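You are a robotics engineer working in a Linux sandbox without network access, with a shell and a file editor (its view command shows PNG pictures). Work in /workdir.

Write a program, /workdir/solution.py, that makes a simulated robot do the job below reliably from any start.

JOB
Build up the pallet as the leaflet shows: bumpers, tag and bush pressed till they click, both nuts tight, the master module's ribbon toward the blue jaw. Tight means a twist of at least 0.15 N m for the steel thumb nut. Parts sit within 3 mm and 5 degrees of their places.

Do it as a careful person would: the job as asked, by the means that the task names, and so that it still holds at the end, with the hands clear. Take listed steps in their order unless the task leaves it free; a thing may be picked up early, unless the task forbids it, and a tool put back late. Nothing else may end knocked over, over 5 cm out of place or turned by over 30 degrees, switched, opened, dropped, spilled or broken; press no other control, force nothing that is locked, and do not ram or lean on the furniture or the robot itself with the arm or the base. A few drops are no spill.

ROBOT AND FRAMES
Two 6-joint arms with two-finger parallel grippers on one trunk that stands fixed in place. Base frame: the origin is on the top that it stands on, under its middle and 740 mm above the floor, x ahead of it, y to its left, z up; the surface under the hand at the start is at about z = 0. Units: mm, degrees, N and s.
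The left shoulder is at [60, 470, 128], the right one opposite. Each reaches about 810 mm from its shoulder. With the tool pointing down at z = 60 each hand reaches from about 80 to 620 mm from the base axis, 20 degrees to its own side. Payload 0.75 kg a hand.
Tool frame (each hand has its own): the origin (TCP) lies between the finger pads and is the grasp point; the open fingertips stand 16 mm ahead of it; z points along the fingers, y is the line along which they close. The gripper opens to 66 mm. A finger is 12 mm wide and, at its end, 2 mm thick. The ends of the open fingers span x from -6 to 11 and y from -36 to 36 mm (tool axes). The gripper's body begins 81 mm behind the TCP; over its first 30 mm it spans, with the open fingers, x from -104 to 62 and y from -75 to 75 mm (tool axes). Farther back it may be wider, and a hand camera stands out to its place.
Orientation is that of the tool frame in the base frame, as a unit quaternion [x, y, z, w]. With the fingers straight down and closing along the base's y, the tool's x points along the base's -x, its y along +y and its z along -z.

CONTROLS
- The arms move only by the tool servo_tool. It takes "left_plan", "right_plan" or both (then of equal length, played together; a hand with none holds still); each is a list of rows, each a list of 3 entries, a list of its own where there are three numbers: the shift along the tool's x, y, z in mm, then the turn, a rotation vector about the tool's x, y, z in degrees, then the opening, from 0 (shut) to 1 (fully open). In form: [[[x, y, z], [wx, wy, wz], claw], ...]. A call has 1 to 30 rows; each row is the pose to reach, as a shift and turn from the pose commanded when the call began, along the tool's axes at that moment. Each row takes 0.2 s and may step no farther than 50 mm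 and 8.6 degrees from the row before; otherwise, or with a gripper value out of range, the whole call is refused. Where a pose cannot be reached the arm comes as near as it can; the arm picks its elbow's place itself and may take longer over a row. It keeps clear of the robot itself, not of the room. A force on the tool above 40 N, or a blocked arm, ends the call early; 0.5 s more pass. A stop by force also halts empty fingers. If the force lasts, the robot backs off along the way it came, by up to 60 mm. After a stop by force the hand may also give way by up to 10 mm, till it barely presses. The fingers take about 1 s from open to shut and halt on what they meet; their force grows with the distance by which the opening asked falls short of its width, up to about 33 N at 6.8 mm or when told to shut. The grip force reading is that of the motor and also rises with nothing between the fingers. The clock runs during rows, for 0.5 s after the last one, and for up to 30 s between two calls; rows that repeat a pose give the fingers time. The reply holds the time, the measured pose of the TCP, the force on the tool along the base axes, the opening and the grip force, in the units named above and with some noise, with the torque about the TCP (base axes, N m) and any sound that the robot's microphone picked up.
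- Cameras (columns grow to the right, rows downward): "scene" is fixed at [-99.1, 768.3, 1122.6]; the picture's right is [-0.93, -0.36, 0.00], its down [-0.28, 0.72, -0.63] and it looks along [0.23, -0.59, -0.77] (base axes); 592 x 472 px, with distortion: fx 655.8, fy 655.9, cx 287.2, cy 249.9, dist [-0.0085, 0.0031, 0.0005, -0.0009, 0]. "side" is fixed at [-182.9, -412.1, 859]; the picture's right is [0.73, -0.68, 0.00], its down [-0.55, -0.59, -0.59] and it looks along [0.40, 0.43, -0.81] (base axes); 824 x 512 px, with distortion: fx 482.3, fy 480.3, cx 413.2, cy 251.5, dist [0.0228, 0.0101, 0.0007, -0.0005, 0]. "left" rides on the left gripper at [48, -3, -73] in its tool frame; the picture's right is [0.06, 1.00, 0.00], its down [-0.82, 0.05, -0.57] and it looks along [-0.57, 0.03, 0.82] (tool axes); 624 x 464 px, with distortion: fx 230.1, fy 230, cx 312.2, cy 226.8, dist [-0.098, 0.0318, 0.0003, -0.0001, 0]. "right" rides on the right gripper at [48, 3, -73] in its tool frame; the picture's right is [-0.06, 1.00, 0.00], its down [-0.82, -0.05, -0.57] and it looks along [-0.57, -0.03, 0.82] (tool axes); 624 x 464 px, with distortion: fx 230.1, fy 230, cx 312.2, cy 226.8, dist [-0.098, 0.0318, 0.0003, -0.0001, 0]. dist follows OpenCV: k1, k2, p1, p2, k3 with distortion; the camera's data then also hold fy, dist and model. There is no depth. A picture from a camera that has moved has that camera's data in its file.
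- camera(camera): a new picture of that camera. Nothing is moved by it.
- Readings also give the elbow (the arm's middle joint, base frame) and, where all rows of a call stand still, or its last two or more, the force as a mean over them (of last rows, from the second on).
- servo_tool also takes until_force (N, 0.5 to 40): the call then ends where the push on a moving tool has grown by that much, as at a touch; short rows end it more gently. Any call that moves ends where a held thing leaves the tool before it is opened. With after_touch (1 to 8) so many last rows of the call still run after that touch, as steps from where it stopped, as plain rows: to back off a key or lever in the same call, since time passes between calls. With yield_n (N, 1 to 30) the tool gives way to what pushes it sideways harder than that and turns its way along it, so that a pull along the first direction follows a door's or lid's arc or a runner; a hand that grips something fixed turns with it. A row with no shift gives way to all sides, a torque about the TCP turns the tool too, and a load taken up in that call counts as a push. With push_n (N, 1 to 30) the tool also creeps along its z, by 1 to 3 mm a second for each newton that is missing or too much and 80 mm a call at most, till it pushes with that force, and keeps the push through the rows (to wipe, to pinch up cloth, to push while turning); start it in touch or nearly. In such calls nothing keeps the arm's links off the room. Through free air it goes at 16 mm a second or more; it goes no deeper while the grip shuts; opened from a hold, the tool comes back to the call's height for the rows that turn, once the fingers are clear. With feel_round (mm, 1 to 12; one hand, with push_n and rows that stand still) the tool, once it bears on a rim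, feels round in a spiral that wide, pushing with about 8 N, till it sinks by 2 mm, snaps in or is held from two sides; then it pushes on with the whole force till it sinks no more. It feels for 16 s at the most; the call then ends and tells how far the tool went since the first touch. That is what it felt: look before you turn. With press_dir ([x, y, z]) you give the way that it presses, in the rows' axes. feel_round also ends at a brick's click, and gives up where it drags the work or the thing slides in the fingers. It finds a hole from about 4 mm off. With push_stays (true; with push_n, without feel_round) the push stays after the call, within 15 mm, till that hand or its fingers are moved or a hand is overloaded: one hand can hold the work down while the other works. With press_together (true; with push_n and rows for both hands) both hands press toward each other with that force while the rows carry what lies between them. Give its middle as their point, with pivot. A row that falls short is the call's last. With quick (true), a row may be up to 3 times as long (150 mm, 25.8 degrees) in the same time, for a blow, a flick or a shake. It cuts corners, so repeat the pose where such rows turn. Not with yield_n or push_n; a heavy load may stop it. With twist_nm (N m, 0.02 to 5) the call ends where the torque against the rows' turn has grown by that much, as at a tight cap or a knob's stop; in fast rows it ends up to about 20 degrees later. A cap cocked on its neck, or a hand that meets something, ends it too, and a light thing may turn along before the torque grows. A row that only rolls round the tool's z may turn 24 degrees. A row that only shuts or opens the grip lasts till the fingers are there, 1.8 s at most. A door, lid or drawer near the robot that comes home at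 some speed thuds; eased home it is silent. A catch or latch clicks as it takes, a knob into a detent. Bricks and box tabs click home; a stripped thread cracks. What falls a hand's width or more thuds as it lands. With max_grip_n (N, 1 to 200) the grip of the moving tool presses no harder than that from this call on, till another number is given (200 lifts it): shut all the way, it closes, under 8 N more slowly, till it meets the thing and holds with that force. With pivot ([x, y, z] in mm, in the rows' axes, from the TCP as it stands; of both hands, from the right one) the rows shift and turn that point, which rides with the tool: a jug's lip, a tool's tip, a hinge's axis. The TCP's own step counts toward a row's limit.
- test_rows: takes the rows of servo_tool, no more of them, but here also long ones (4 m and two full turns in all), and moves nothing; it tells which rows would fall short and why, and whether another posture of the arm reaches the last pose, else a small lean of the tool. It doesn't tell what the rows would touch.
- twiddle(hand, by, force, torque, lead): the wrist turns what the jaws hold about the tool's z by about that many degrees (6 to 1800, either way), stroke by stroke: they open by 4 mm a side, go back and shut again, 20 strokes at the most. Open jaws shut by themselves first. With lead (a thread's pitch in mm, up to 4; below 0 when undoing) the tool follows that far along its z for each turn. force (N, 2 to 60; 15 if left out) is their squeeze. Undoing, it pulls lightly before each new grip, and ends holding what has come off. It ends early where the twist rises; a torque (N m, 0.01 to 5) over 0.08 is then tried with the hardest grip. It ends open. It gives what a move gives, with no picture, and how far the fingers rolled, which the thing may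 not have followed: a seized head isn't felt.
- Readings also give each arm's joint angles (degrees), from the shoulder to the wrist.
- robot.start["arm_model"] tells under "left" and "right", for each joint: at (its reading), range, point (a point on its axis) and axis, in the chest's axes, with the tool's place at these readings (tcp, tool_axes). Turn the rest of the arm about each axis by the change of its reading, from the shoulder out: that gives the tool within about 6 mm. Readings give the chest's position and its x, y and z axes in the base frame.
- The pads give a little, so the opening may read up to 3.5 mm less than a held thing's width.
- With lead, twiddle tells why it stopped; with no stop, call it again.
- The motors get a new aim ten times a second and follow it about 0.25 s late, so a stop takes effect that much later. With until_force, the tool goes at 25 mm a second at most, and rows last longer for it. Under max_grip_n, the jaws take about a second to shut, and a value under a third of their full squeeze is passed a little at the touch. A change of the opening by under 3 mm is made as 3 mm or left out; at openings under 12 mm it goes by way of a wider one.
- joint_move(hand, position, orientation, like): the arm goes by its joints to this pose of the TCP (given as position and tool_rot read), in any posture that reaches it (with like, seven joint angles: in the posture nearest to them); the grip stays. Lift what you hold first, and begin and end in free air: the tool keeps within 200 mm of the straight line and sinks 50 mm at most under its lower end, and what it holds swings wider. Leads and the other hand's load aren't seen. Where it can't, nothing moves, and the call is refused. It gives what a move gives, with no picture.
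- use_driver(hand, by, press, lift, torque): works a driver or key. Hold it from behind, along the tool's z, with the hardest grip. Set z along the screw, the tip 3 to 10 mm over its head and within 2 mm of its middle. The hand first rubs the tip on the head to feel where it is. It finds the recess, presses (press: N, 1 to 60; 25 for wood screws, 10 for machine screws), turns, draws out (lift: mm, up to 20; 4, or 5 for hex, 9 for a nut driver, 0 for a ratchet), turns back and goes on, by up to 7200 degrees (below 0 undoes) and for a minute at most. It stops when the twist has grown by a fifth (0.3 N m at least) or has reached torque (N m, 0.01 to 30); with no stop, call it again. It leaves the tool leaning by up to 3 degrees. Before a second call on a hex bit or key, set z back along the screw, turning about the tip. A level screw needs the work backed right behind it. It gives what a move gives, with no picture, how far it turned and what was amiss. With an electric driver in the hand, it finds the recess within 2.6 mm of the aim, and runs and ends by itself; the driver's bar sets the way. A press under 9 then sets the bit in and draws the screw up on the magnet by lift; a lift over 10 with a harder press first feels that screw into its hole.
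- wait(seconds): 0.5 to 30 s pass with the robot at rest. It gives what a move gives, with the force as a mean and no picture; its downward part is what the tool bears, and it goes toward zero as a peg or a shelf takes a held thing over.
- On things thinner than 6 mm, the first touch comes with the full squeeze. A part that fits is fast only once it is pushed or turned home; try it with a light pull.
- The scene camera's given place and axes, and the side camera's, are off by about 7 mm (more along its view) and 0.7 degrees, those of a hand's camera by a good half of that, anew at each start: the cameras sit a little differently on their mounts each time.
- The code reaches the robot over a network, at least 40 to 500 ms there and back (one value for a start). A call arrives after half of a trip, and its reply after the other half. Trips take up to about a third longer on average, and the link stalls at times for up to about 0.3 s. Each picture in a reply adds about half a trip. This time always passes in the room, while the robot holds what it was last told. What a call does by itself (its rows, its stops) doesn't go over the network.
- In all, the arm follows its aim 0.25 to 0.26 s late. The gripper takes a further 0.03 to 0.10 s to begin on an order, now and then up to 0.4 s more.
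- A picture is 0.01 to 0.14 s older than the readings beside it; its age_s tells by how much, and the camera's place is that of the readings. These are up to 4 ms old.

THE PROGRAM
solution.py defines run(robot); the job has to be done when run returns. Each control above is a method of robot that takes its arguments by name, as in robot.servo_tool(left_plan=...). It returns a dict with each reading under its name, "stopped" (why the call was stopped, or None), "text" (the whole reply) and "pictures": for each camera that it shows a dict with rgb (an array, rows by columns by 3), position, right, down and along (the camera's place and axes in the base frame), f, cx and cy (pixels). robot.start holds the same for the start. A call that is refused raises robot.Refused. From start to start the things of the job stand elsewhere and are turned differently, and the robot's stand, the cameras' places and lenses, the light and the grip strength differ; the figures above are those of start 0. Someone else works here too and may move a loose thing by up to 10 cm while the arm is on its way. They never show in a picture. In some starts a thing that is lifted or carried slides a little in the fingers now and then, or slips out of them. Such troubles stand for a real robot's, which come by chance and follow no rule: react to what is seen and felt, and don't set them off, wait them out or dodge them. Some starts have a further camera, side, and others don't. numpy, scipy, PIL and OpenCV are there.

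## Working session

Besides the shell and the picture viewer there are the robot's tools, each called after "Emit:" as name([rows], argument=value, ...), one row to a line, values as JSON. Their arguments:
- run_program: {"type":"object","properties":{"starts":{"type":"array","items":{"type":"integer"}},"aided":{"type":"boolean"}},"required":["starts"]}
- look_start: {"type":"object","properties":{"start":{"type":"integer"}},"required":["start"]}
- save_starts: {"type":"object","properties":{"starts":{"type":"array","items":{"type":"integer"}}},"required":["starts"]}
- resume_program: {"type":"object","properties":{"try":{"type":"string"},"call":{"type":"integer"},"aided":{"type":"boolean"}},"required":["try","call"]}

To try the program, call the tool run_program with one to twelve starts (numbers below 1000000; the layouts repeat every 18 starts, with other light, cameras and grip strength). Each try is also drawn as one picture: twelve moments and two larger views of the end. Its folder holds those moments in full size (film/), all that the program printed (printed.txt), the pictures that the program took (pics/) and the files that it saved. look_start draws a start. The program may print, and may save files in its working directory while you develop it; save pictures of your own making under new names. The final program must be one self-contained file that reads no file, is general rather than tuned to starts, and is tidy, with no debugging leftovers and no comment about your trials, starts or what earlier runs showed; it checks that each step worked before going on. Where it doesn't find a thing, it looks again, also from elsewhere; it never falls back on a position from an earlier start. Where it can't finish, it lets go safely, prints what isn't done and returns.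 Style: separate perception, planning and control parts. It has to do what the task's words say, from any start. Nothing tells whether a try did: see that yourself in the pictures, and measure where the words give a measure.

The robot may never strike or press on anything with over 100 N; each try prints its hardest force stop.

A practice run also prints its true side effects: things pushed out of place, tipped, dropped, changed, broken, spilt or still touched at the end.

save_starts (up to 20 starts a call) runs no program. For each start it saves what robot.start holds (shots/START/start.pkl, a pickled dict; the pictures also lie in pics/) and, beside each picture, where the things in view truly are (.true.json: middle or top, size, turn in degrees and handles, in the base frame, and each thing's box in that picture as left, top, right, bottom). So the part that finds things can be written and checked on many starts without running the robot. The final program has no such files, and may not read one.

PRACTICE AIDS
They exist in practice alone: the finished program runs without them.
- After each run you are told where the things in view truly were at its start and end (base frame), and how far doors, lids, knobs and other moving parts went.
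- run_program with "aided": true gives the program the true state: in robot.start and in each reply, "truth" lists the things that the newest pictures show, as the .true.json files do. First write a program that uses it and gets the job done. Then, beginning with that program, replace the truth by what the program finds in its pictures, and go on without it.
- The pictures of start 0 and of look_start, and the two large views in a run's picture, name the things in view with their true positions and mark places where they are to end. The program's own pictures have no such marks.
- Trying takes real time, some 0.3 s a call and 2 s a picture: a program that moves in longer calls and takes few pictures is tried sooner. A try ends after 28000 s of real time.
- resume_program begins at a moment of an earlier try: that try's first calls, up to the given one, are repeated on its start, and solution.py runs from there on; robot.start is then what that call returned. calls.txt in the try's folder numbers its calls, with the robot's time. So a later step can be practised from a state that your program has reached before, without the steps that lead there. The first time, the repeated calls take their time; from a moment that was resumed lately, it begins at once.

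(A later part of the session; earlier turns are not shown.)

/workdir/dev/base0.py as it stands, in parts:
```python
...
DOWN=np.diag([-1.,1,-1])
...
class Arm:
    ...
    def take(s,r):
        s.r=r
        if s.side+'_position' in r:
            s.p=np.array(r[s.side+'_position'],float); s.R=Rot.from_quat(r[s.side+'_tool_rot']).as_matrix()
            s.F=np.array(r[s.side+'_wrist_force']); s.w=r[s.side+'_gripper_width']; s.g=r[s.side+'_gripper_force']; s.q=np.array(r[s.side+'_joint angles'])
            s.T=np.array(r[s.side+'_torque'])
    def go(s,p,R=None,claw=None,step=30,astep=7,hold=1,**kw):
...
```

View /tmp/a.png

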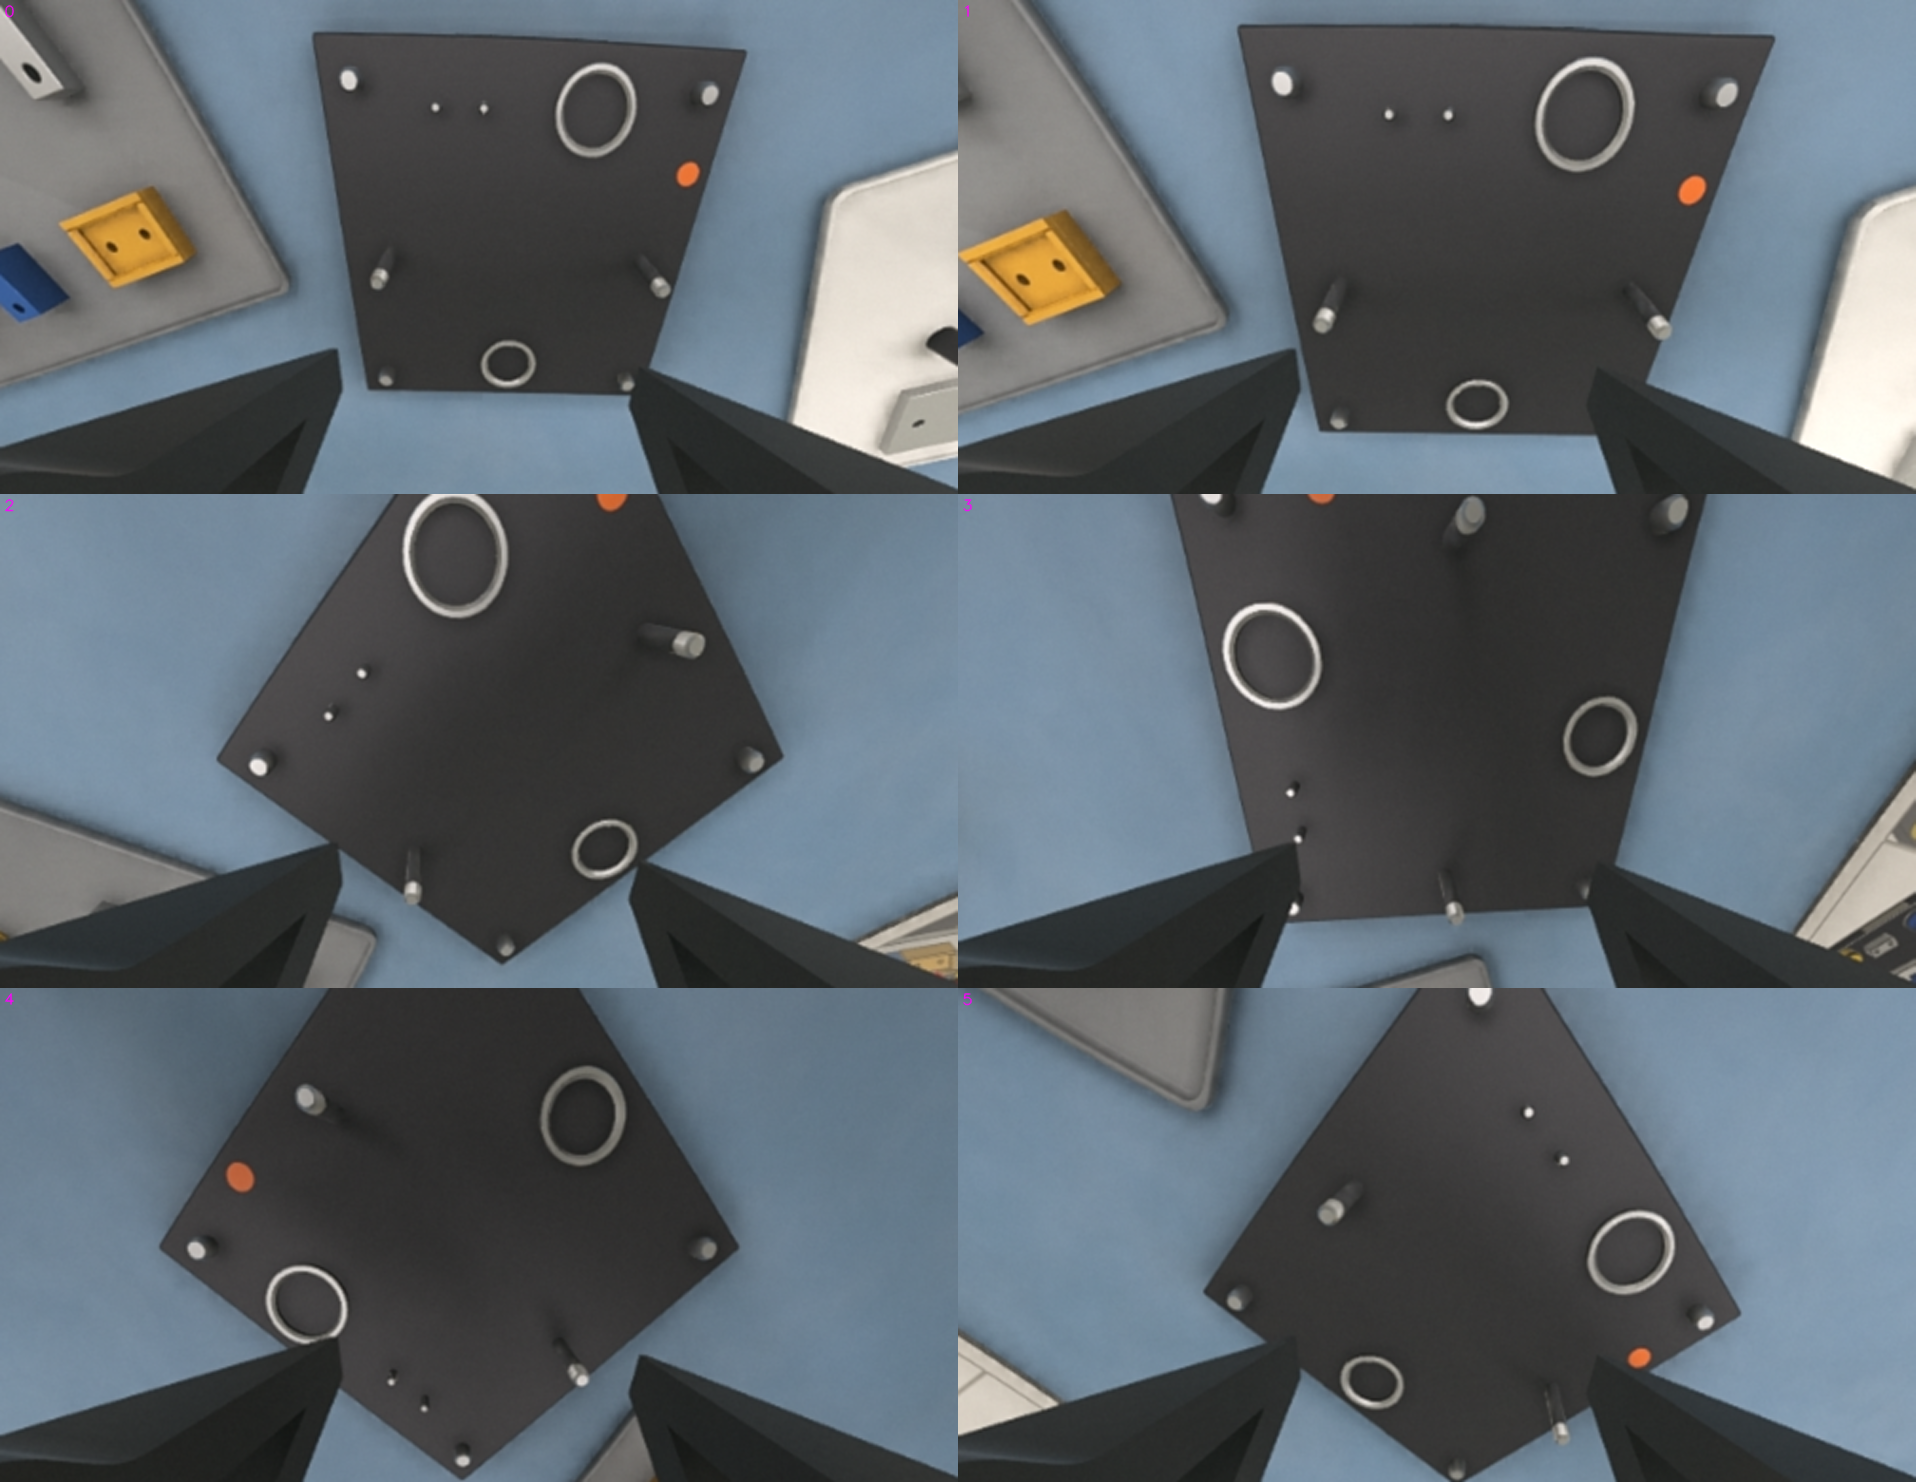

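View /tmp/b.png

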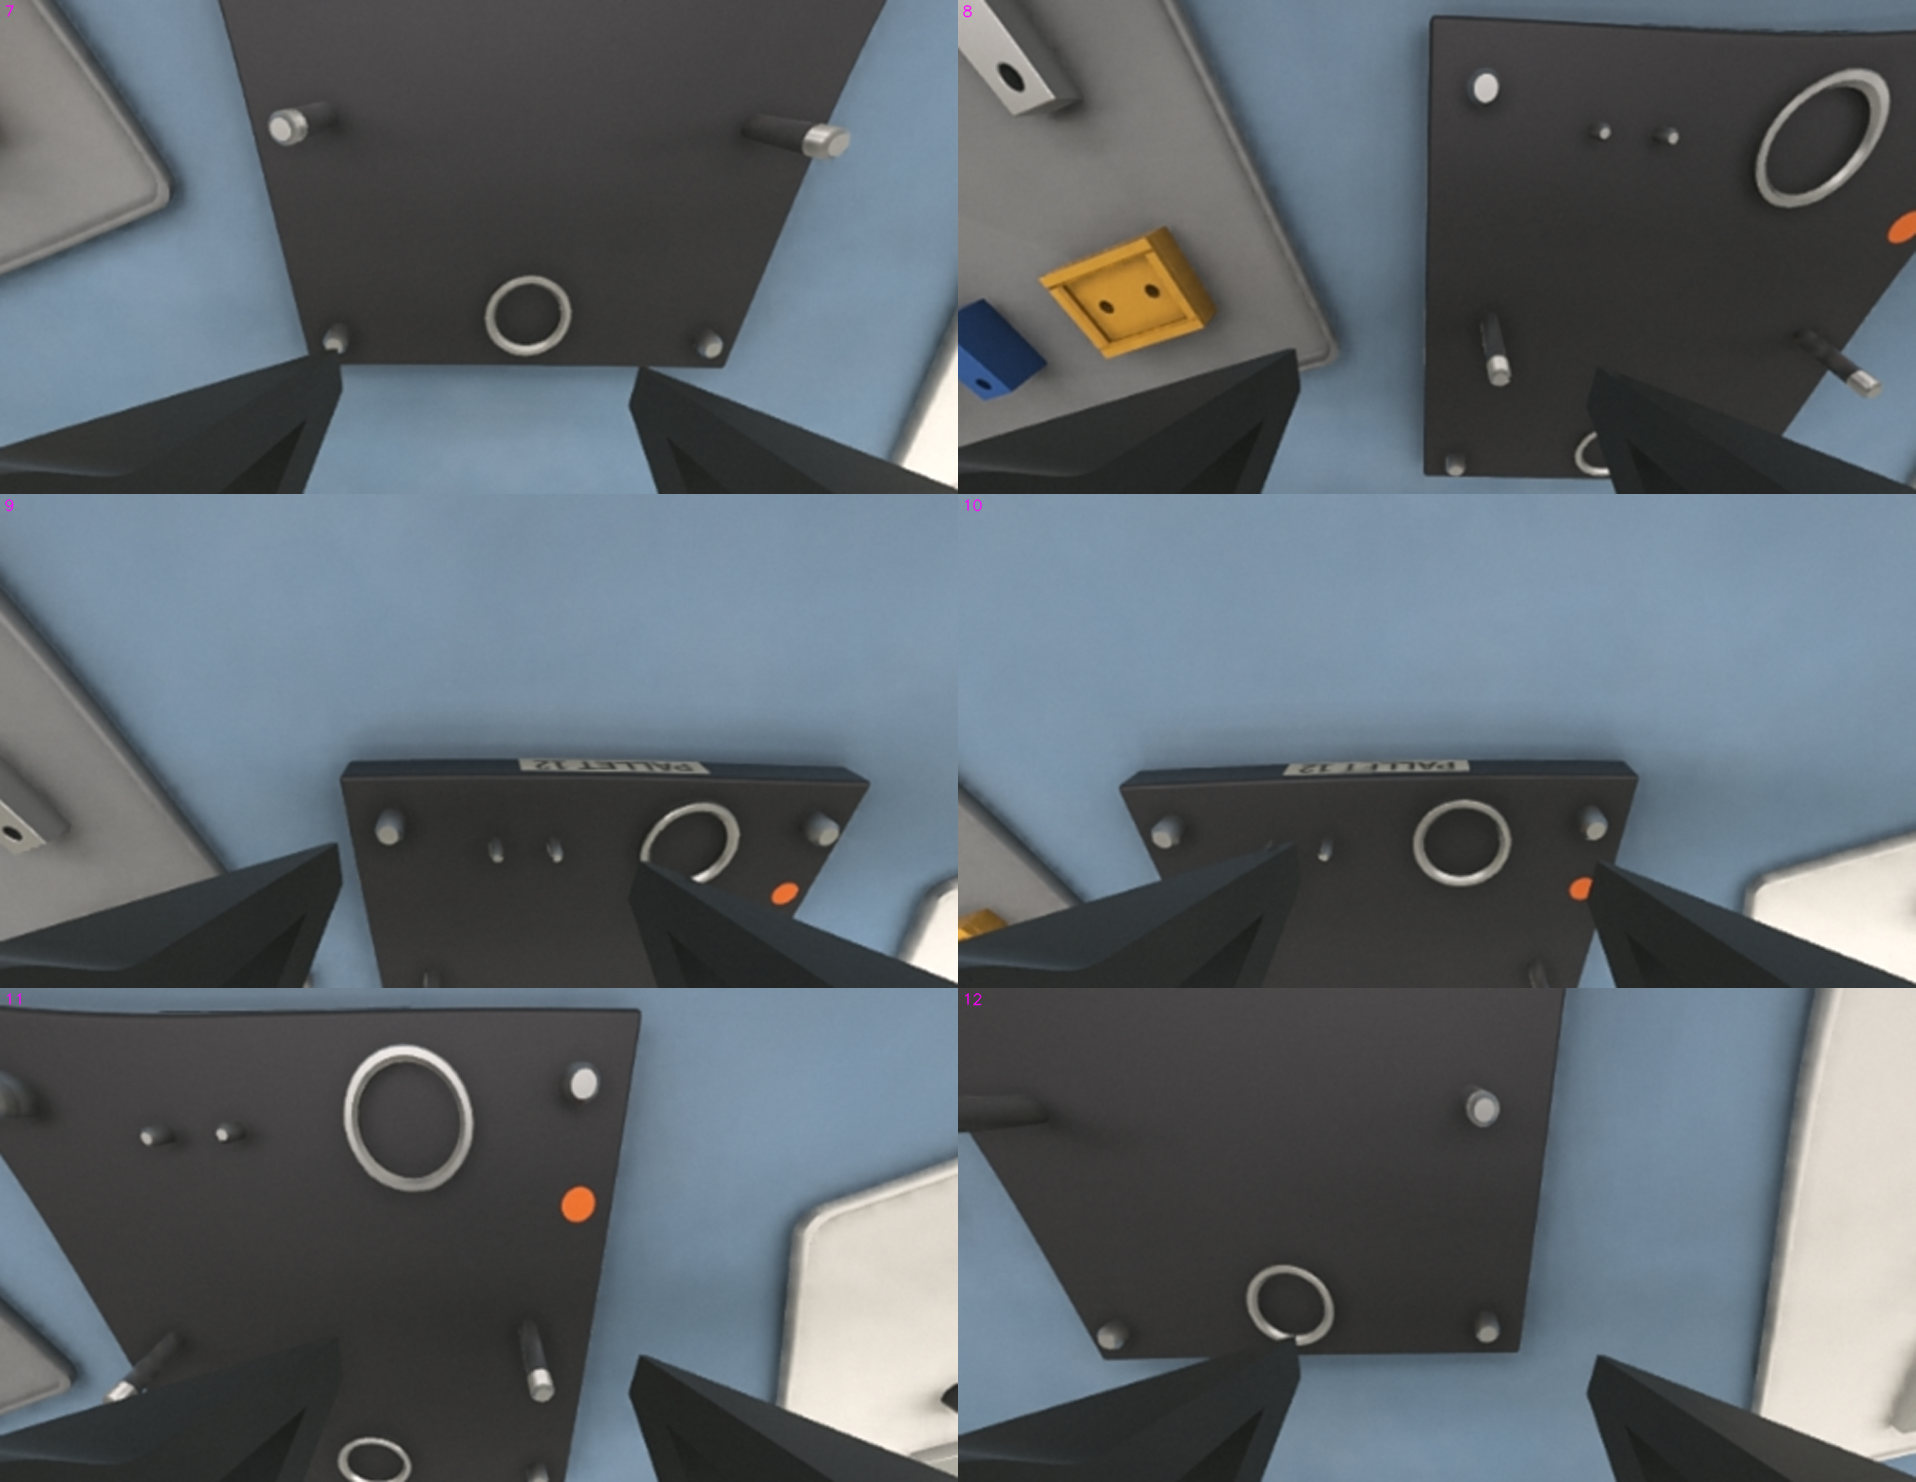

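View /tmp/c.png

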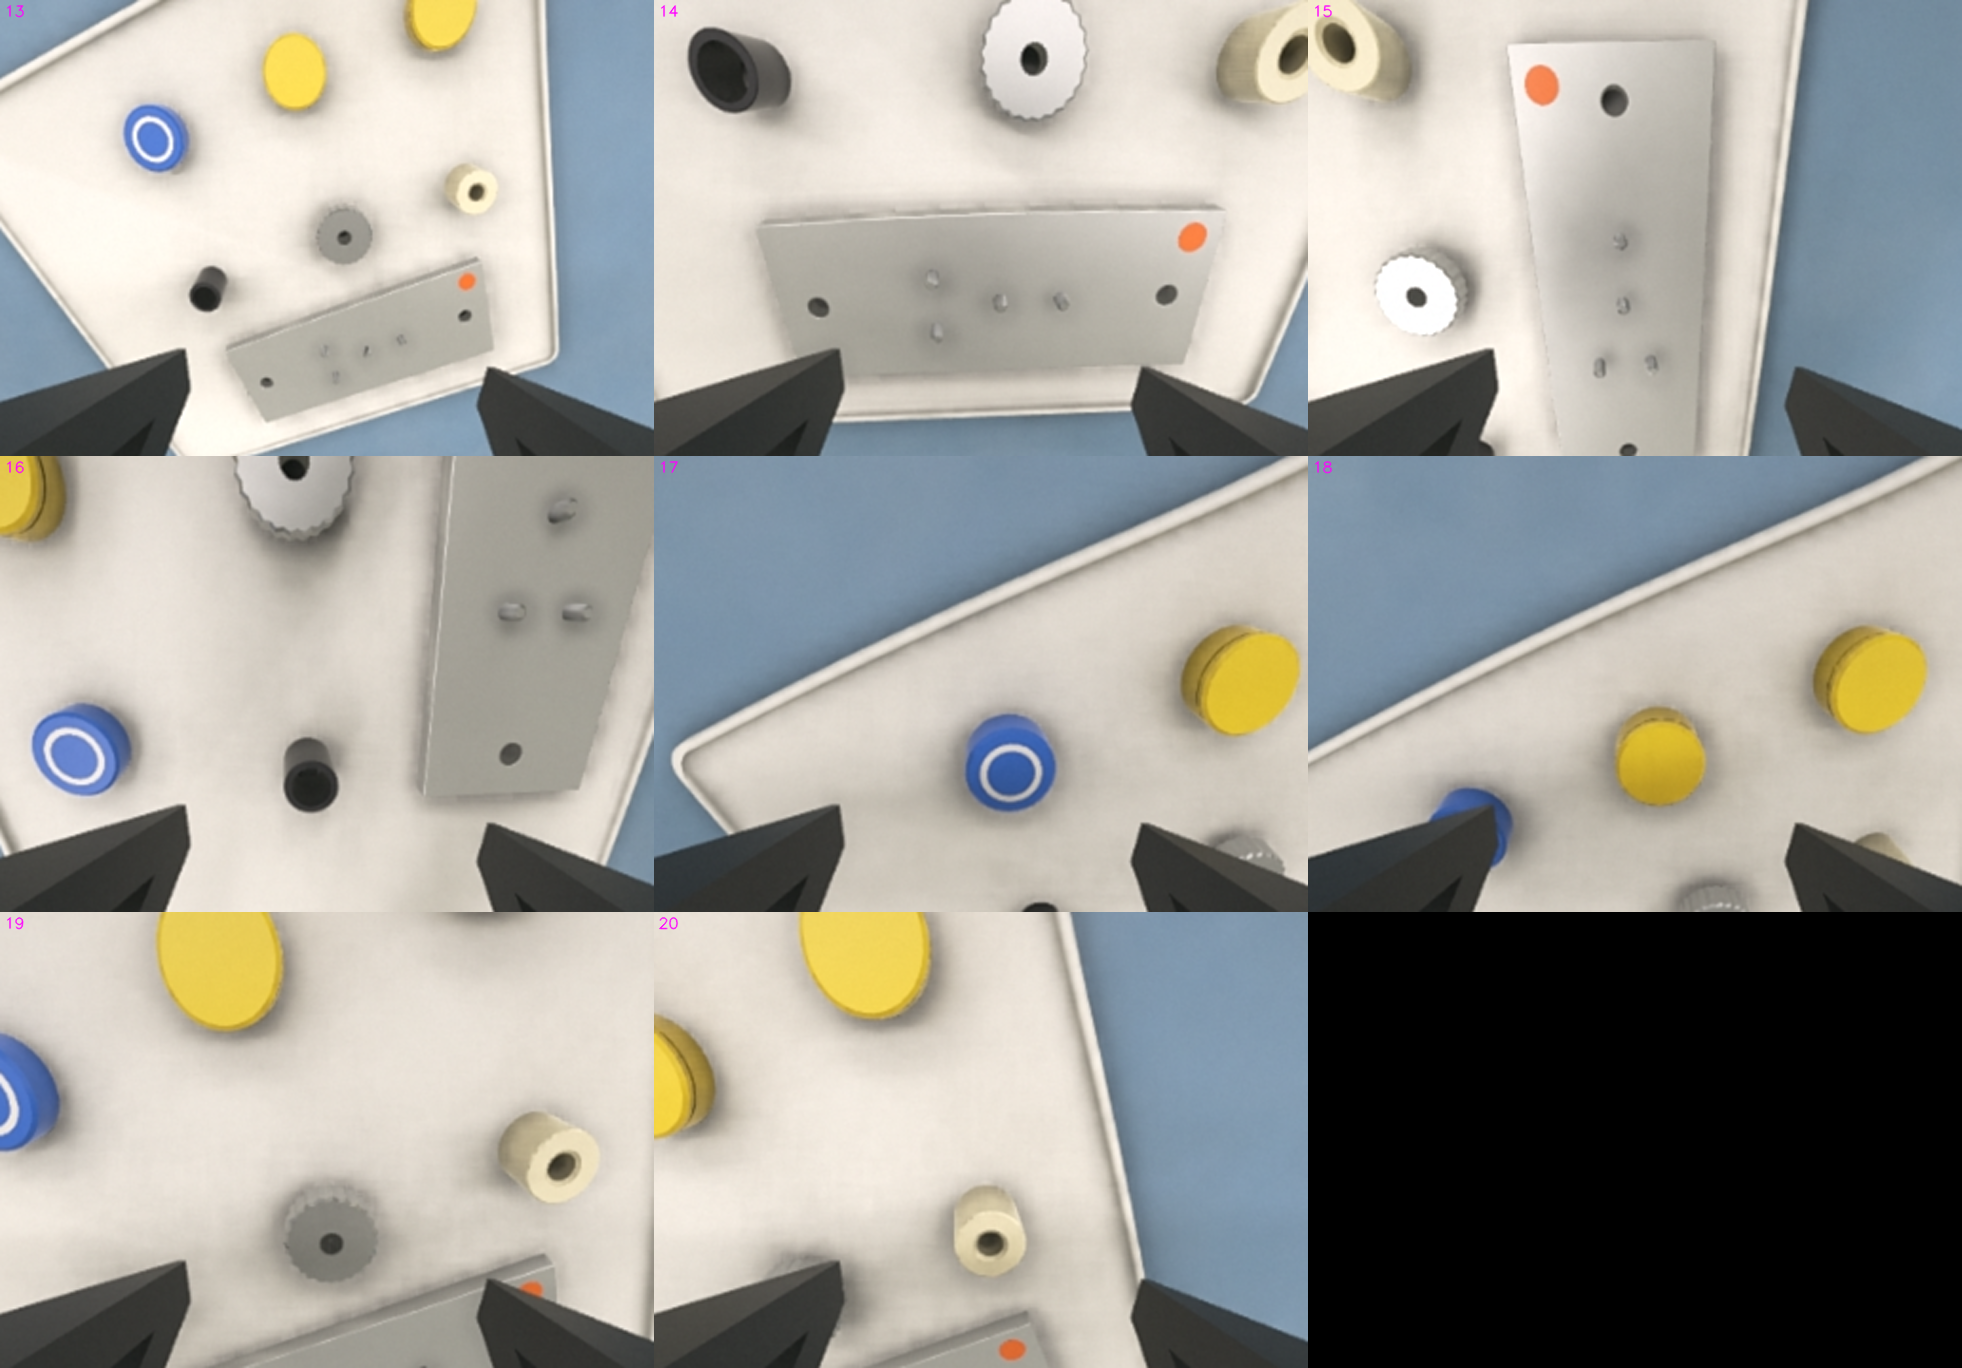

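View /tmp/d.png

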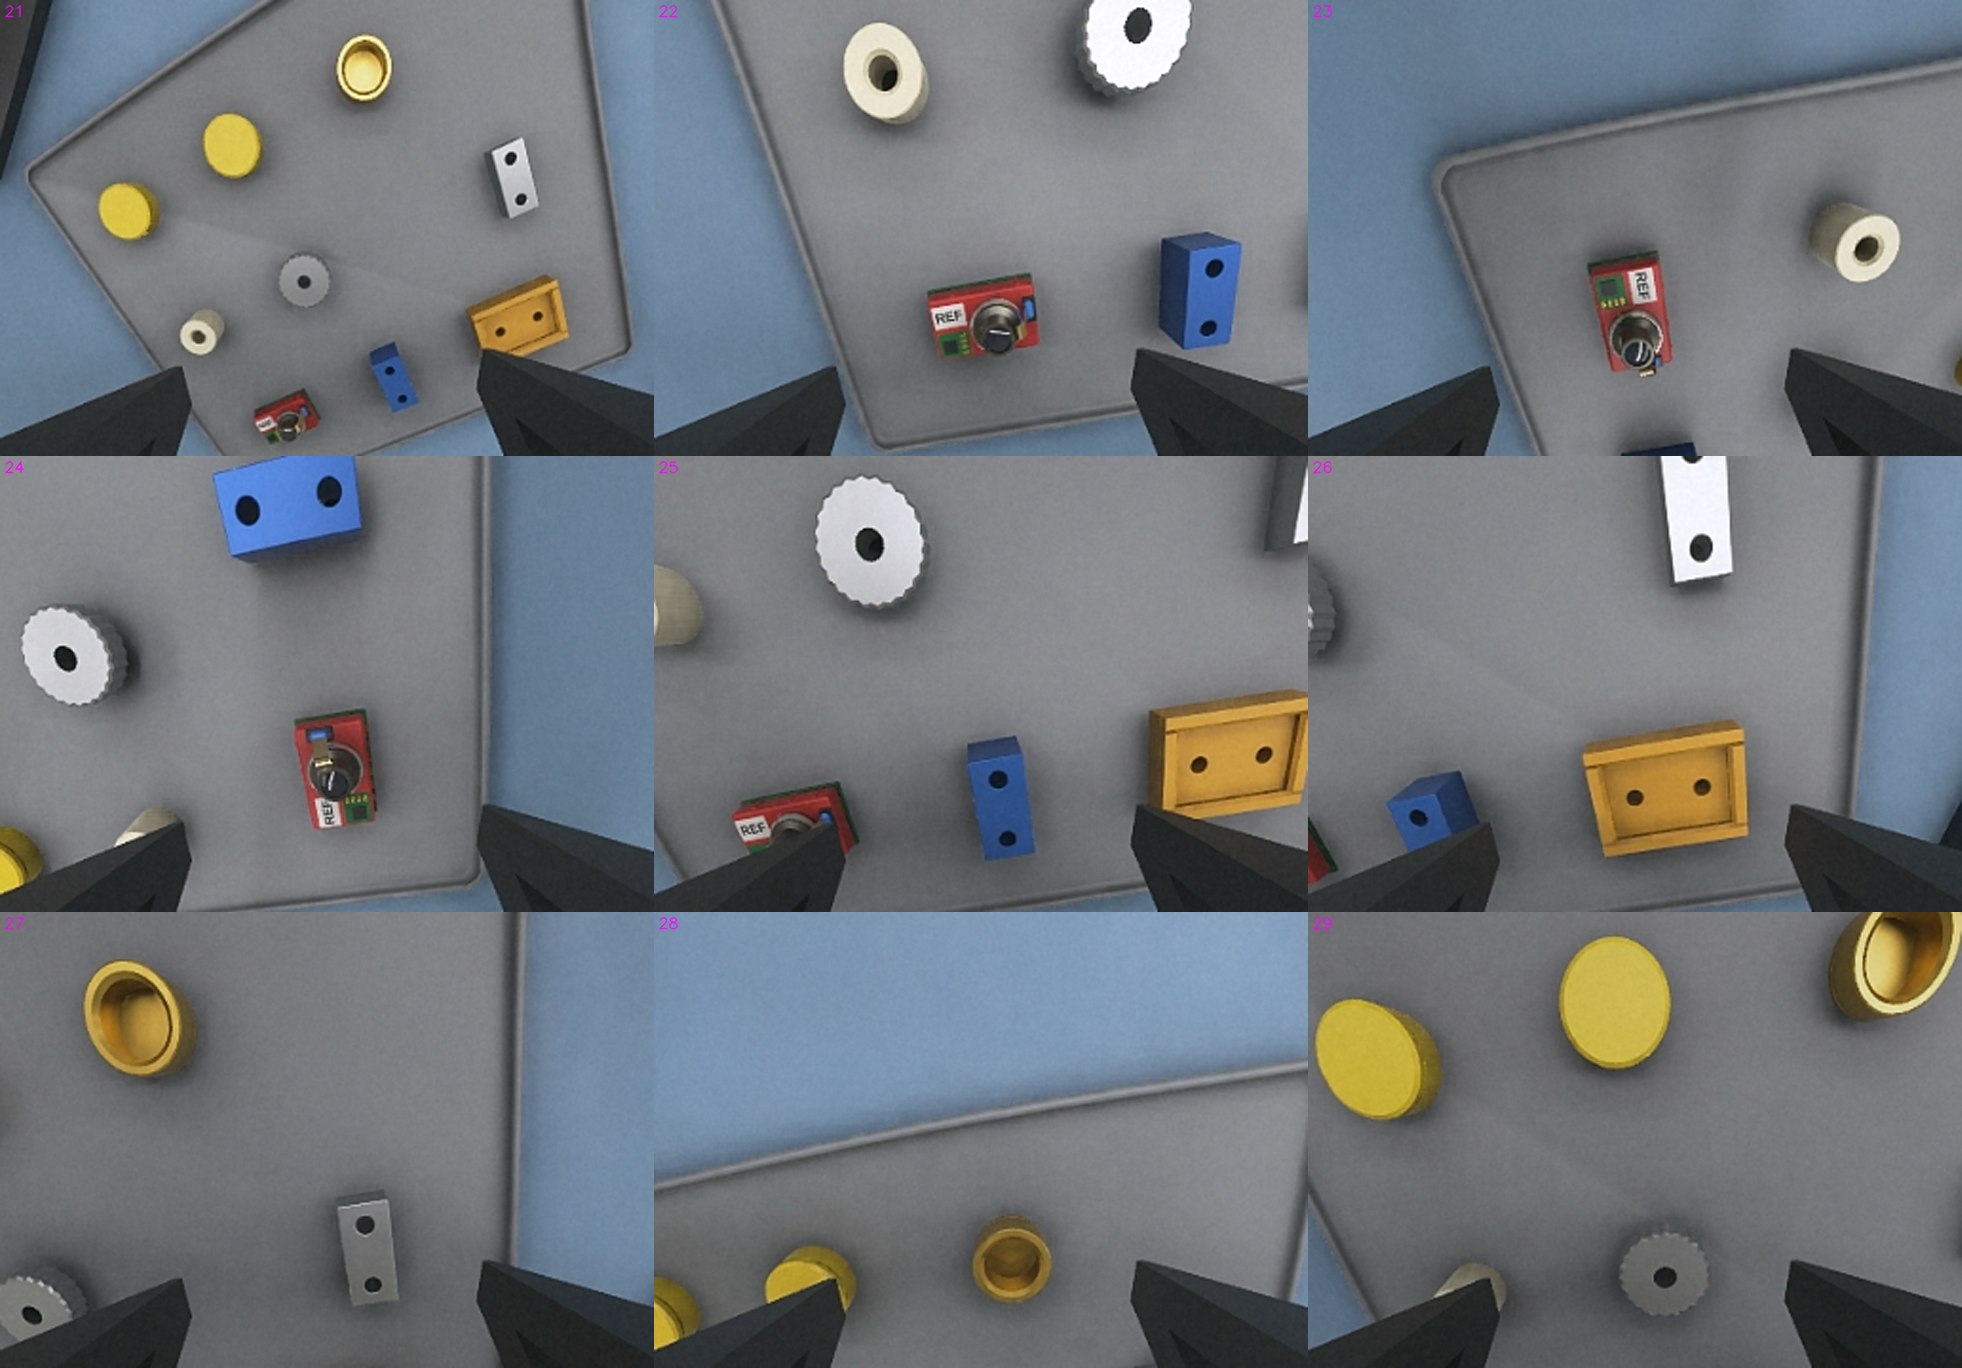

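```bash
cd /workdir; cat > dev/ba0.py <<'E'
import pickle,numpy as np,cv2
from scipy.spatial.transform import Rotation as Rot
from scipy.optimize import least_squares
np.set_printoptions(precision=2,suppress=True,linewidth=200)
log=pickle.load(open('runs/004_start0/log.pkl','rb'))
# hand-picked points in the zoomed grids (zoom 1.9, x offset 60)
def uv(k,x,y):
    kk=k if k<6 else k-7
    x-=958*(kk%2); y-=494*(kk//2)
    return ((x+.5)/1.9-.5+60,(y+.5)/1.9-.5)
obs={0:dict(cFR=(314,32),cFL=(746,51),cBR=(368,389),pFR=(348,79),pFL=(710,94),pBR=(386,377),pBL=(627,383),sR=(378,282),sL=(661,290),t1=(435,107),t2=(484,108),dot=(688,174),rT=(596,110),rB=(508,363)),
1:dict(cFR=(1239,25),cFL=(1774,36),cBR=(1319,431),pFR=(1282,83),pFL=(1726,95),pBR=(1339,420),sR=(1323,324),sL=(1662,331),t1=(1389,114),t2=(1448,115),dot=(1692,190),rT=(1585,114),rB=(1477,404)),
2:dict(cFR=(217,759),cBR=(502,965),cBL=(784,757),pFR=(258,767),pBR=(506,947),pBL=(754,762),sR=(413,896),sL=(696,646),t1=(329,716),t2=(362,673),rB=(605,849)),
3:dict(sL=(1472,514),pBL=(1676,511),sR=(1456,916),t1=(1298,839),t2=(1290,792),rT=(1272,656),rB=(1600,736)),
4:dict(cFL=(160,1247),cFR=(462,1479),cBR=(739,1247),pFL=(196,1250),pFR=(462,1461),pBR=(708,1250),sL=(305,1097),sR=(581,1379),t1=(424,1408),t2=(391,1381),dot=(240,1177),rT=(306,1305),rB=(583,1115)),
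5:dict(cBR=(1203,1292),cFL=(1741,1314),pBR=(1235,1300),pFL=(1705,1322),sR=(1327,1213),sL=(1562,1437),t1=(1528,1112),t2=(1564,1160),dot=(1639,1357),rT=(1631,1252),rB=(1372,1382)),
7:dict(cBL=(724,367),pBL=(713,347),sR=(283,129),sL=(838,144),rB=(528,315)),
8:dict(cFR=(1431,15),cBR=(1424,474),pFR=(1485,88),pBR=(1455,467),sR=(1499,377),sL=(1873,390),t1=(1604,132),t2=(1672,136)),
9:dict(cFR=(341,779),cFL=(870,783),bFR=(350,762),bFL=(845,768),pFR=(387,834),pFL=(829,834),t1=(497,857),t2=(557,857),dot=(785,893)),
10:dict(cFR=(1120,788),cFL=(1638,778),bFR=(1141,771),bFL=(1623,761),pFR=(1161,836),pFL=(1596,829),t2=(1323,856),rT=(1462,843)),
11:dict(cFL=(641,1010),pFL=(584,1083),sL=(542,1391),t1=(146,1137),t2=(222,1134),dot=(578,1204),rT=(408,1118),rB=(374,1462)),
12:dict(cBR=(1104,1359),cBL=(1519,1351),pBR=(1108,1339),pBL=(1488,1331),sL=(1484,1109),rB=(1290,1305))}
P=dict(cFR=(80,-80,12),cFL=(-80,-80,12),cBR=(80,80,12),cBL=(-80,80,12),bFR=(80,-80,0),bFL=(-80,-80,0),pFR=(66,-66,20),pFL=(-66,-66,20),pBR=(66,66,20),pBL=(-66,66,20),sR=(58,0,50),sL=(-58,0,50),t1=(38,-56,20),t2=(20,-56,20),dot=(-70,-36,12),rT=(-26,-56,14),rB=(0,62,14))
free=[k for k in P if k[0]!='c']
pic=log[0]['pic']; K=np.array([[pic['f'],0,pic['cx']],[0,pic['fy'],pic['cy']],[0,0,1]])
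Rp=Rot.from_euler('z',-90,degrees=True).as_matrix(); tp=np.array([263,-6,0.])
x0=[]
for k in obs:
    p=log[k]['pic']; Rc=np.array([p['right'],p['down'],p['along']])
    x0+=list(Rot.from_matrix(Rc@Rp).as_rotvec())+list(Rc@(tp-p['position']))
x0+=list(np.ravel([P[k] for k in free]))
def unpack(x):
    Q=dict(P); 
    for i,k in enumerate(free): Q[k]=x[6*len(obs)+3*i:][:3]
    return Q
def res(x):
    Q=unpack(x); out=[]
    for i,k in enumerate(obs):
        X=np.array([Q[n] for n in obs[k]],float); U=np.array([uv(k,*v) for v in obs[k].values()])
        out.append((cv2.projectPoints(X,x[6*i:6*i+3],x[6*i+3:6*i+6],K,pic['dist'])[0][:,0]-U).ravel())
    return np.concatenate(out)
s=least_squares(res,np.array(x0),loss='soft_l1',f_scale=.5)
print(np.sqrt(np.mean(s.fun**2)))
for k,v in unpack(s.x).items(): print(k,np.array(v))
out={}
for i,k in enumerate(obs):
    R=Rot.from_rotvec(s.x[6*i:6*i+3]).as_matrix(); t=s.x[6*i+3:6*i+6]
    out[k]=(R,t)
    p=log[k]['pic']; Rc=np.array([p['right'],p['down'],p['along']])
    Rw=Rp@R.T; cw=Rp@(-R.T@t)+tp
    print(k,'campos err',cw-p['position'],'rot err',Rot.from_matrix(Rw@Rc).as_rotvec(degrees=True),'tcp err',cw+Rw@Rc@(log[k]['p']-p['position'])-log[k]['p'],log[k]['q'])
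pickle.dump(out,open('dev/ba0.pkl','wb'))
E
python3 dev/ba0.py
```

```text
0.2926880404781154
cFR [ 80 -80  12]
cFL [-80 -80  12]
cBR [80 80 12]
cBL [-80  80  12]
bFR [ 80.18 -80.26  -1.01]
bFL [-78.7  -81.14   1.61]
pFR [ 66.94 -66.62  21.39]
pFL [-67.01 -66.72  20.82]
pBR [67.05 67.01 19.2 ]
pBL [-66.75  66.54  19.99]
sR [58.69  0.6  46.74]
sL [-58.95   0.24  46.95]
t1 [ 35.46 -58.41  21.07]
t2 [ 17.24 -58.41  20.77]
dot [-70.88 -38.31  12.12]
rT [-26.61 -59.17  14.48]
rB [-0.11 59.12 14.52]
0 campos err [-22.05 -17.51  -9.45] rot err [ 0.63 -6.12 -1.92] tcp err [-14.47 -18.49  -3.81] [66.9 33.7  0.  54.4 -0.1 91.6 66.9]
1 campos err [-21.3  -17.15  -9.97] rot err [ 0.67 -5.86 -2.62] tcp err [-14.05 -18.73  -4.58] [66.9 33.8  0.  61.2 -0.1 84.1 66.9]
2 campos err [-21.55 -15.29  -9.28] rot err [ 0.52 -6.19 -2.66] tcp err [-15.38 -16.51  -5.22] [67.  34.   0.  61.5 -0.2 84.2 22. ]
3 campos err [-19.12 -12.47  -5.47] rot err [-0.18 -5.85 -2.64] tcp err [-13.94 -12.99  -4.68] [ 66.9  34.    0.   61.6  -0.2  83.9 -23.2]
4 campos err [-16.65 -16.81  -1.67] rot err [ 0.91 -5.5  -2.81] tcp err [-11.15 -14.24  -4.92] [ 66.9  34.1   0.   61.5  -0.3  84.2 -67.8]
5 campos err [-20.38 -17.96  -8.61] rot err [ 0.46 -5.7  -2.7 ] tcp err [-11.67 -19.15  -4.61] [ 67.   34.2   0.   61.1  -0.3  84.5 111.7]
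7 campos err [-22.08 -16.48 -11.93] rot err [ 0.98 -6.57 -2.5 ] tcp err [-13.88 -17.56  -5.85] [61.1 41.7  0.  52.5  0.  85.6 61. ]
8 campos err [-24.07 -17.35 -12.15] rot err [ 0.17 -6.41 -1.91] tcp err [-16.14 -18.89  -6.28] [69.  51.4  0.  34.7  0.  93.6 68.8]
9 campos err [-20.78 -16.44 -10.44] rot err [-0.02 -4.63 -3.35] tcp err [-14.81 -19.45  -6.33] [73.7 37.8  0.  63.4  0.  80.4 73.6]
10 campos err [-19.06 -12.72  -9.81] rot err [-0.77 -4.37 -4.17] tcp err [-13.43 -17.37  -5.99] [72.1 25.7  0.  83.1  0.  72.6 72.1]
11 campos err [-20.65 -13.96 -10.91] rot err [ 0.5  -5.84 -3.93] tcp err [-13.18 -16.85  -5.65] [64.2 25.8  0.  82.9  0.  72.7 64.1]
12 campos err [-21.   -14.08 -12.97] rot err [ 1.2  -6.69 -3.86] tcp err [-12.72 -16.15  -6.79] [57.3 28.6  0.  75.8  0.1 75.1 57.2]
```

```bash
cd /workdir; cat > dev/kin0.py <<'E'
JO=[0,1,3,4,5,6]
class Kin:
    def __init__(s,m,chest):
        s.at=np.array(m['at'])[JO]; s.pt=np.array(m['point'])[JO]+chest; s.ax=np.array(m['axis'])[JO]; s.ax/=np.linalg.norm(s.ax,axis=1)[:,None]
        s.tcp=np.array(m['tcp'])+chest; s.R0=Rot.from_matrix(np.array(m['tool_axes']).T).as_matrix()
    def fk(s,q,jac=False):
        R=np.eye(3); t=np.zeros(3); A=[];P=[]
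        for k in range(6):
            A.append(R@s.ax[k]); P.append(R@s.pt[k]+t)
            Q=Rot.from_rotvec(s.ax[k]*np.radians(q[k]-s.at[k])).as_matrix()
            t=t+R@(s.pt[k]-Q@s.pt[k]); R=R@Q
        p=R@s.tcp+t
        if not jac: return p,R@s.R0
        A=np.array(A);P=np.array(P)
        return p,R@s.R0,np.vstack([np.cross(A,p-P).T*np.pi/180,A.T])
    def ik(s,p,R,q):
        q=np.array(q,float)
        for i in range(30):
            a,B,J=s.fk(q,True)
            e=np.r_[p-a,Rot.from_matrix(R@B.T).as_rotvec(degrees=True)]
            d=np.linalg.solve(J,e); q+=d*min(1,20/np.abs(d).max()) if np.abs(d).max()>0 else 0
            if np.abs(d).max()<1e-5: break
        return q
E
python3 - <<'E'
exec(open('dev/base0.py').read()); exec(open('dev/kin0.py').read())
s=pickle.load(open('shots/0/start.pkl','rb'))
log=pickle.load(open('runs/004_start0/log.pkl','rb'))
K={h:Kin(s['arm_model'][h],np.array([0,0,128.])) for h in ('left','right')}
for l in log:
    k=K[l['side']]; q=l['q'][JO]; p,R=k.fk(q)
    qi=k.ik(l['p'],l['R'],q); qc=k.ik(l['cp'],l['cR'],q)
    pic=l['pic']; Rc=np.array([pic['right'],pic['down'],pic['along']])
    print(p-l['p'],Rot.from_matrix(R@l['R'].T).as_rotvec(degrees=True),qi-q,'lag',qc-qi, l['R'].T@(pic['position']-l['p']))
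print(Rc@l['R'])
for h in K:
    k=K[h]; print(k.fk(np.zeros(6),True))
E
```

```text
[ 0.36  0.32 -0.13] [ 0.1  -0.03  0.05] [ 0.02 -0.03  0.03  0.07 -0.08 -0.02] lag [-0.02  0.46  0.14  0.08 -0.2  -0.02] [ 48.41  -2.64 -73.38]
[0.64 0.24 0.02] [ 0.01 -0.04  0.03] [0.06 0.   0.   0.04 0.   0.02] lag [-0.06  0.75  0.29  0.11 -0.12 -0.07] [ 48.41  -2.43 -73.56]
[-0.58 -0.09 -0.36] [ 0.04  0.04 -0.05] [-0.06 -0.02 -0.03 -0.02 -0.    0.  ] lag [-0.04  0.58  0.01  0.24 -0.19 -0.14] [ 48.55  -3.31 -73.5 ]
[0.46 0.31 0.12] [-0.03  0.02  0.08] [ 0.07  0.05 -0.06 -0.03  0.03 -0.01] lag [-0.06  0.5  -0.05  0.21  0.08  0.08] [ 48.17  -3.32 -73.57]
[ 0.55 -0.04  0.23] [ 0.02 -0.03  0.13] [ 0.04 -0.06  0.15  0.03 -0.09 -0.1 ] lag [-0.02  0.49 -0.12  0.23 -0.14 -0.23] [ 47.55  -3.43 -73.42]
[-0.32 -0.31 -0.18] [ 0.04  0.01 -0.06] [-0.05 -0.08  0.1   0.   -0.06  0.01] lag [-0.05  0.41  0.32  0.34 -0.5   0.14] [ 47.99  -2.26 -73.28]
[-0.24 -0.14  0.56] [-0.06 -0.07 -0.06] [-0.05  0.07 -0.02  0.04  0.03  0.01] lag [-0.05  0.25  0.17  0.28 -0.03  0.24] [ 47.4   -2.19 -73.59]
[-0.28 -0.07  0.18] [ 0.05 -0.04 -0.06] [-0.05 -0.    0.04  0.06 -0.06  0.  ] lag [-0.16  0.58 -0.01 -0.01 -0.32 -0.16] [ 48.35  -2.89 -73.79]
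[ 0.03 -0.07 -0.18] [ 0.06 -0.05 -0.04] [-0.02 -0.09  0.14  0.06 -0.08  0.02] lag [ 0.21  0.15  0.57 -0.02 -0.36  0.32] [ 48.25  -2.54 -73.48]
[-0.31 -0.25 -0.27] [ 0.04 -0.06  0.06] [-0.07 -0.06  0.06  0.07 -0.02 -0.13] lag [ 0.19 -1.62  0.12 -0.02 -0.06  0.31] [ 48.48  -2.68 -73.41]
[-0.19  0.04  0.14] [ 0.07 -0.08 -0.07] [-0.06  0.    0.02  0.1  -0.06 -0.02] lag [-0.28 -1.38  0.44 -0.05 -0.4  -0.38] [ 48.2   -2.48 -73.59]
[ 0.26  0.45 -0.09] [ 0.11 -0.02 -0.06] [ 0.03 -0.01 -0.    0.07 -0.08  0.06] lag [-0.13 -1.2   0.23 -0.02 -0.31 -0.13] [ 48.24  -2.42 -73.68]
[0.42 0.11 0.36] [-0.13 -0.01 -0.03] [ 0.07  0.07 -0.06 -0.06  0.1   0.12] lag [-0.12  0.8  -0.72  0.01  0.33 -0.13] [ 48.21  -2.34 -73.68]
[-0.18 -0.06 -0.06] [-0.02 -0.06 -0.11] [-0.05  0.06 -0.06  0.02  0.07  0.05] lag [ 0.28 -0.49  0.29 -0.59  0.2   0.43] [ 48.44  -2.69 -73.59]
[ 0.11 -0.13  0.15] [-0.02 -0.1  -0.  ] [-0.03  0.04 -0.02  0.03  0.07 -0.04] lag [-0.42  0.89 -0.52 -0.69 -0.22  0.34] [ 48.4   -2.18 -73.61]
[ 0.08  0.25 -0.16] [ 0.04 -0.04 -0.02] [ 0.01 -0.   -0.03  0.06  0.05  0.  ] lag [ 0.26  0.72 -0.3  -0.69 -0.3   0.65] [ 48.07  -3.38 -73.52]
[-0.16 -0.05 -0.33] [-0.07  0.02  0.  ] [ 0.02 -0.   -0.07 -0.08  0.1   0.06] lag [ 0.59  0.5   0.36 -0.54 -0.93  0.92] [ 48.23  -3.62 -73.52]
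[ 0.05  0.14 -0.01] [-0.03 -0.02 -0.06] [ 0.03  0.03 -0.04 -0.01  0.04  0.09] lag [ 0.14 -0.59  0.31 -0.14 -0.12  0.1 ] [ 48.25  -2.61 -73.62]
[-0.06  0.27 -0.31] [ 0.03 -0.03  0.04] [ 0.    0.   -0.08  0.05  0.07 -0.06] lag [ 0.   -0.19  0.42 -0.2  -0.39  0.  ] [ 48.5   -2.4  -73.31]
[0.14 0.16 0.22] [ 0.01 -0.   -0.09] [ 0.04  0.02  0.03  0.01 -0.05  0.12] lag [ 0.19  0.81 -0.8  -0.47  0.24  0.35] [ 48.2   -2.49 -73.78]
[0.25 0.02 0.04] [ 0.06 -0.01 -0.07] [-0.02 -0.05  0.06  0.07 -0.03 -0.  ] lag [ 0.05 -0.66  0.13 -0.75  0.3   0.37] [ 48.19  -2.49 -73.6 ]
[-0.31  0.06 -0.32] [-0.04  0.03  0.03] [-0.06 -0.02 -0.05  0.    0.01 -0.03] lag [ 0.29 -1.05  0.66 -0.06 -0.42  0.3 ] [ 46.72   2.48 -72.26]
[ 0.08 -0.14 -0.18] [ 0.03 -0.09 -0.  ] [ 0.02  0.04 -0.08  0.02  0.13  0.  ] lag [-0.19  0.58  0.57  0.09 -0.68 -0.33] [ 46.92   2.27 -72.59]
[0.03 0.07 0.29] [-0.07 -0.08  0.11] [-0.08  0.04  0.02  0.12 -0.03 -0.03] lag [ 0.03  0.25  0.29 -0.37 -0.05  0.06] [ 48.07   1.78 -72.88]
[ 0.02 -0.08  0.02] [-0.09 -0.03 -0.03] [-0.04 -0.01  0.01  0.1  -0.03 -0.12] lag [-0.05  0.2   0.19 -0.15 -0.07 -0.05] [ 47.39   3.82 -72.61]
[ 0.03  0.05 -0.05] [-0.02 -0.04  0.06] [-0.03 -0.   -0.01  0.05  0.03  0.01] lag [ 0.19  0.32 -0.27 -0.22  0.08 -0.01] [ 46.84   2.33 -72.72]
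[ 0.29 -0.26 -0.21] [-0.1   0.05  0.03] [ 0.05 -0.08  0.06  0.03 -0.1   0.07] lag [ 0.48  0.48 -0.01 -0.19 -0.3   0.6 ] [ 46.73   2.58 -72.82]
[ 0.04 -0.16 -0.06] [-0.07  0.01 -0.11] [ 0.01 -0.03  0.02  0.02 -0.06 -0.12] lag [ 0.42 -0.43  0.24 -0.08 -0.7   0.37] [ 47.03   2.41 -72.79]
[-0.13  0.18  0.29] [-0.    0.02  0.  ] [-0.03  0.01  0.06 -0.02 -0.08 -0.02] lag [-0.47 -0.53  0.02  0.17  0.05 -0.66] [ 46.72   2.6  -72.67]
[ 0.05 -0.26  0.04] [-0.04 -0.1   0.03] [-0.03  0.06 -0.05  0.12  0.03 -0.07] lag [ 0.14  0.66 -0.91 -0.09  0.16  0.21] [ 46.89   2.41 -72.71]
[[-0.06  1.    0.  ]
 [-0.82 -0.05 -0.58]
 [-0.57 -0.03  0.82]]
(array([119.31, 470.07, 927.88]), array([[ 1.,  0., -0.],
       [-0.,  1.,  0.],
       [ 0., -0.,  1.]]), array([[ 0.  , 13.96,  8.72,  0.  ,  3.49,  0.  ],
       [-1.04,  0.  ,  0.  ,  0.  ,  0.  ,  0.  ],
       [ 0.  , -1.04,  0.  ,  0.  ,  0.  ,  0.  ],
       [ 0.  , -0.  , -0.  ,  0.  , -0.  ,  0.  ],
       [ 0.  ,  1.  ,  1.  ,  0.  ,  1.  , -0.  ],
       [-1.  ,  0.  ,  0.  , -1.  , -0.  , -1.  ]]))
(array([ 119.36, -470.05,  927.93]), array([[ 1., -0., -0.],
       [ 0.,  1., -0.],
       [ 0.,  0.,  1.]]), array([[ 0.  , 13.96,  8.72,  0.  ,  3.49,  0.  ],
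       [ 1.04, -0.  , -0.  , -0.  , -0.  , -0.  ],
       [-0.  , -1.04,  0.  ,  0.  ,  0.  ,  0.  ],
       [ 0.  ,  0.  ,  0.  , -0.  ,  0.  , -0.  ],
       [ 0.  ,  1.  ,  1.  ,  0.  ,  1.  , -0.  ],
       [ 1.  ,  0.  , -0.  ,  1.  , -0.  ,  1.  ]]))
```

```bash
cd /workdir; cat dev/base0.py dev/kin0.py > solution.py; cat >> solution.py <<'E'
def run(robot):
    log=[]
    for side,p0 in (('left',[263,-20,110.]),('right',[250,-250,110.])):
        A=Arm(robot,side); K=Kin(robot.start['arm_model'][side],np.array([0,0,128.]))
        r=robot.joint_move(hand=side,position=p0,orientation=[0,1,0,0]); A.take(r)
        if side=='left': print(r['text'])
        A.cp=np.array(p0); A.cR=DOWN.copy()
        q0=K.ik(A.cp,A.cR,A.q[JO])
        def rec(tag,qc):
            qi=K.ik(A.p,A.R,A.q[JO]); log.append(dict(side=side,tag=tag,qc=qc.copy(),q=qi,qr=A.q,p=A.p,R=A.R,F=A.F,T=A.T,t=A.r['time']))
            print(side,tag,A.r['time'],'cmd',qc-q0,'q',qi-q0,'F',A.F,A.T)
        rec('jm',q0)
        A.take(robot.wait(seconds=1)); rec('wait',q0)
        seq=list(np.arange(1,9)*.3)+list(2.4-np.arange(1,17)*.3)+list(-2.4+np.arange(1,11)*.3)
        for i,d in enumerate(seq):
            qc=q0+d*np.array([1,1,-1,1,1,1])
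            A.go(*K.fk(qc),hold=0); rec('ramp',qc)
            if i in (7,23,33):
                for k in range(2):
                    A.take(robot.wait(seconds=2)); rec('wait',qc)
        A.go(A.cp+np.array([0,200,50.]))
    pickle.dump(log,open('log.pkl','wb'))
E
```

```text
(no output)
```

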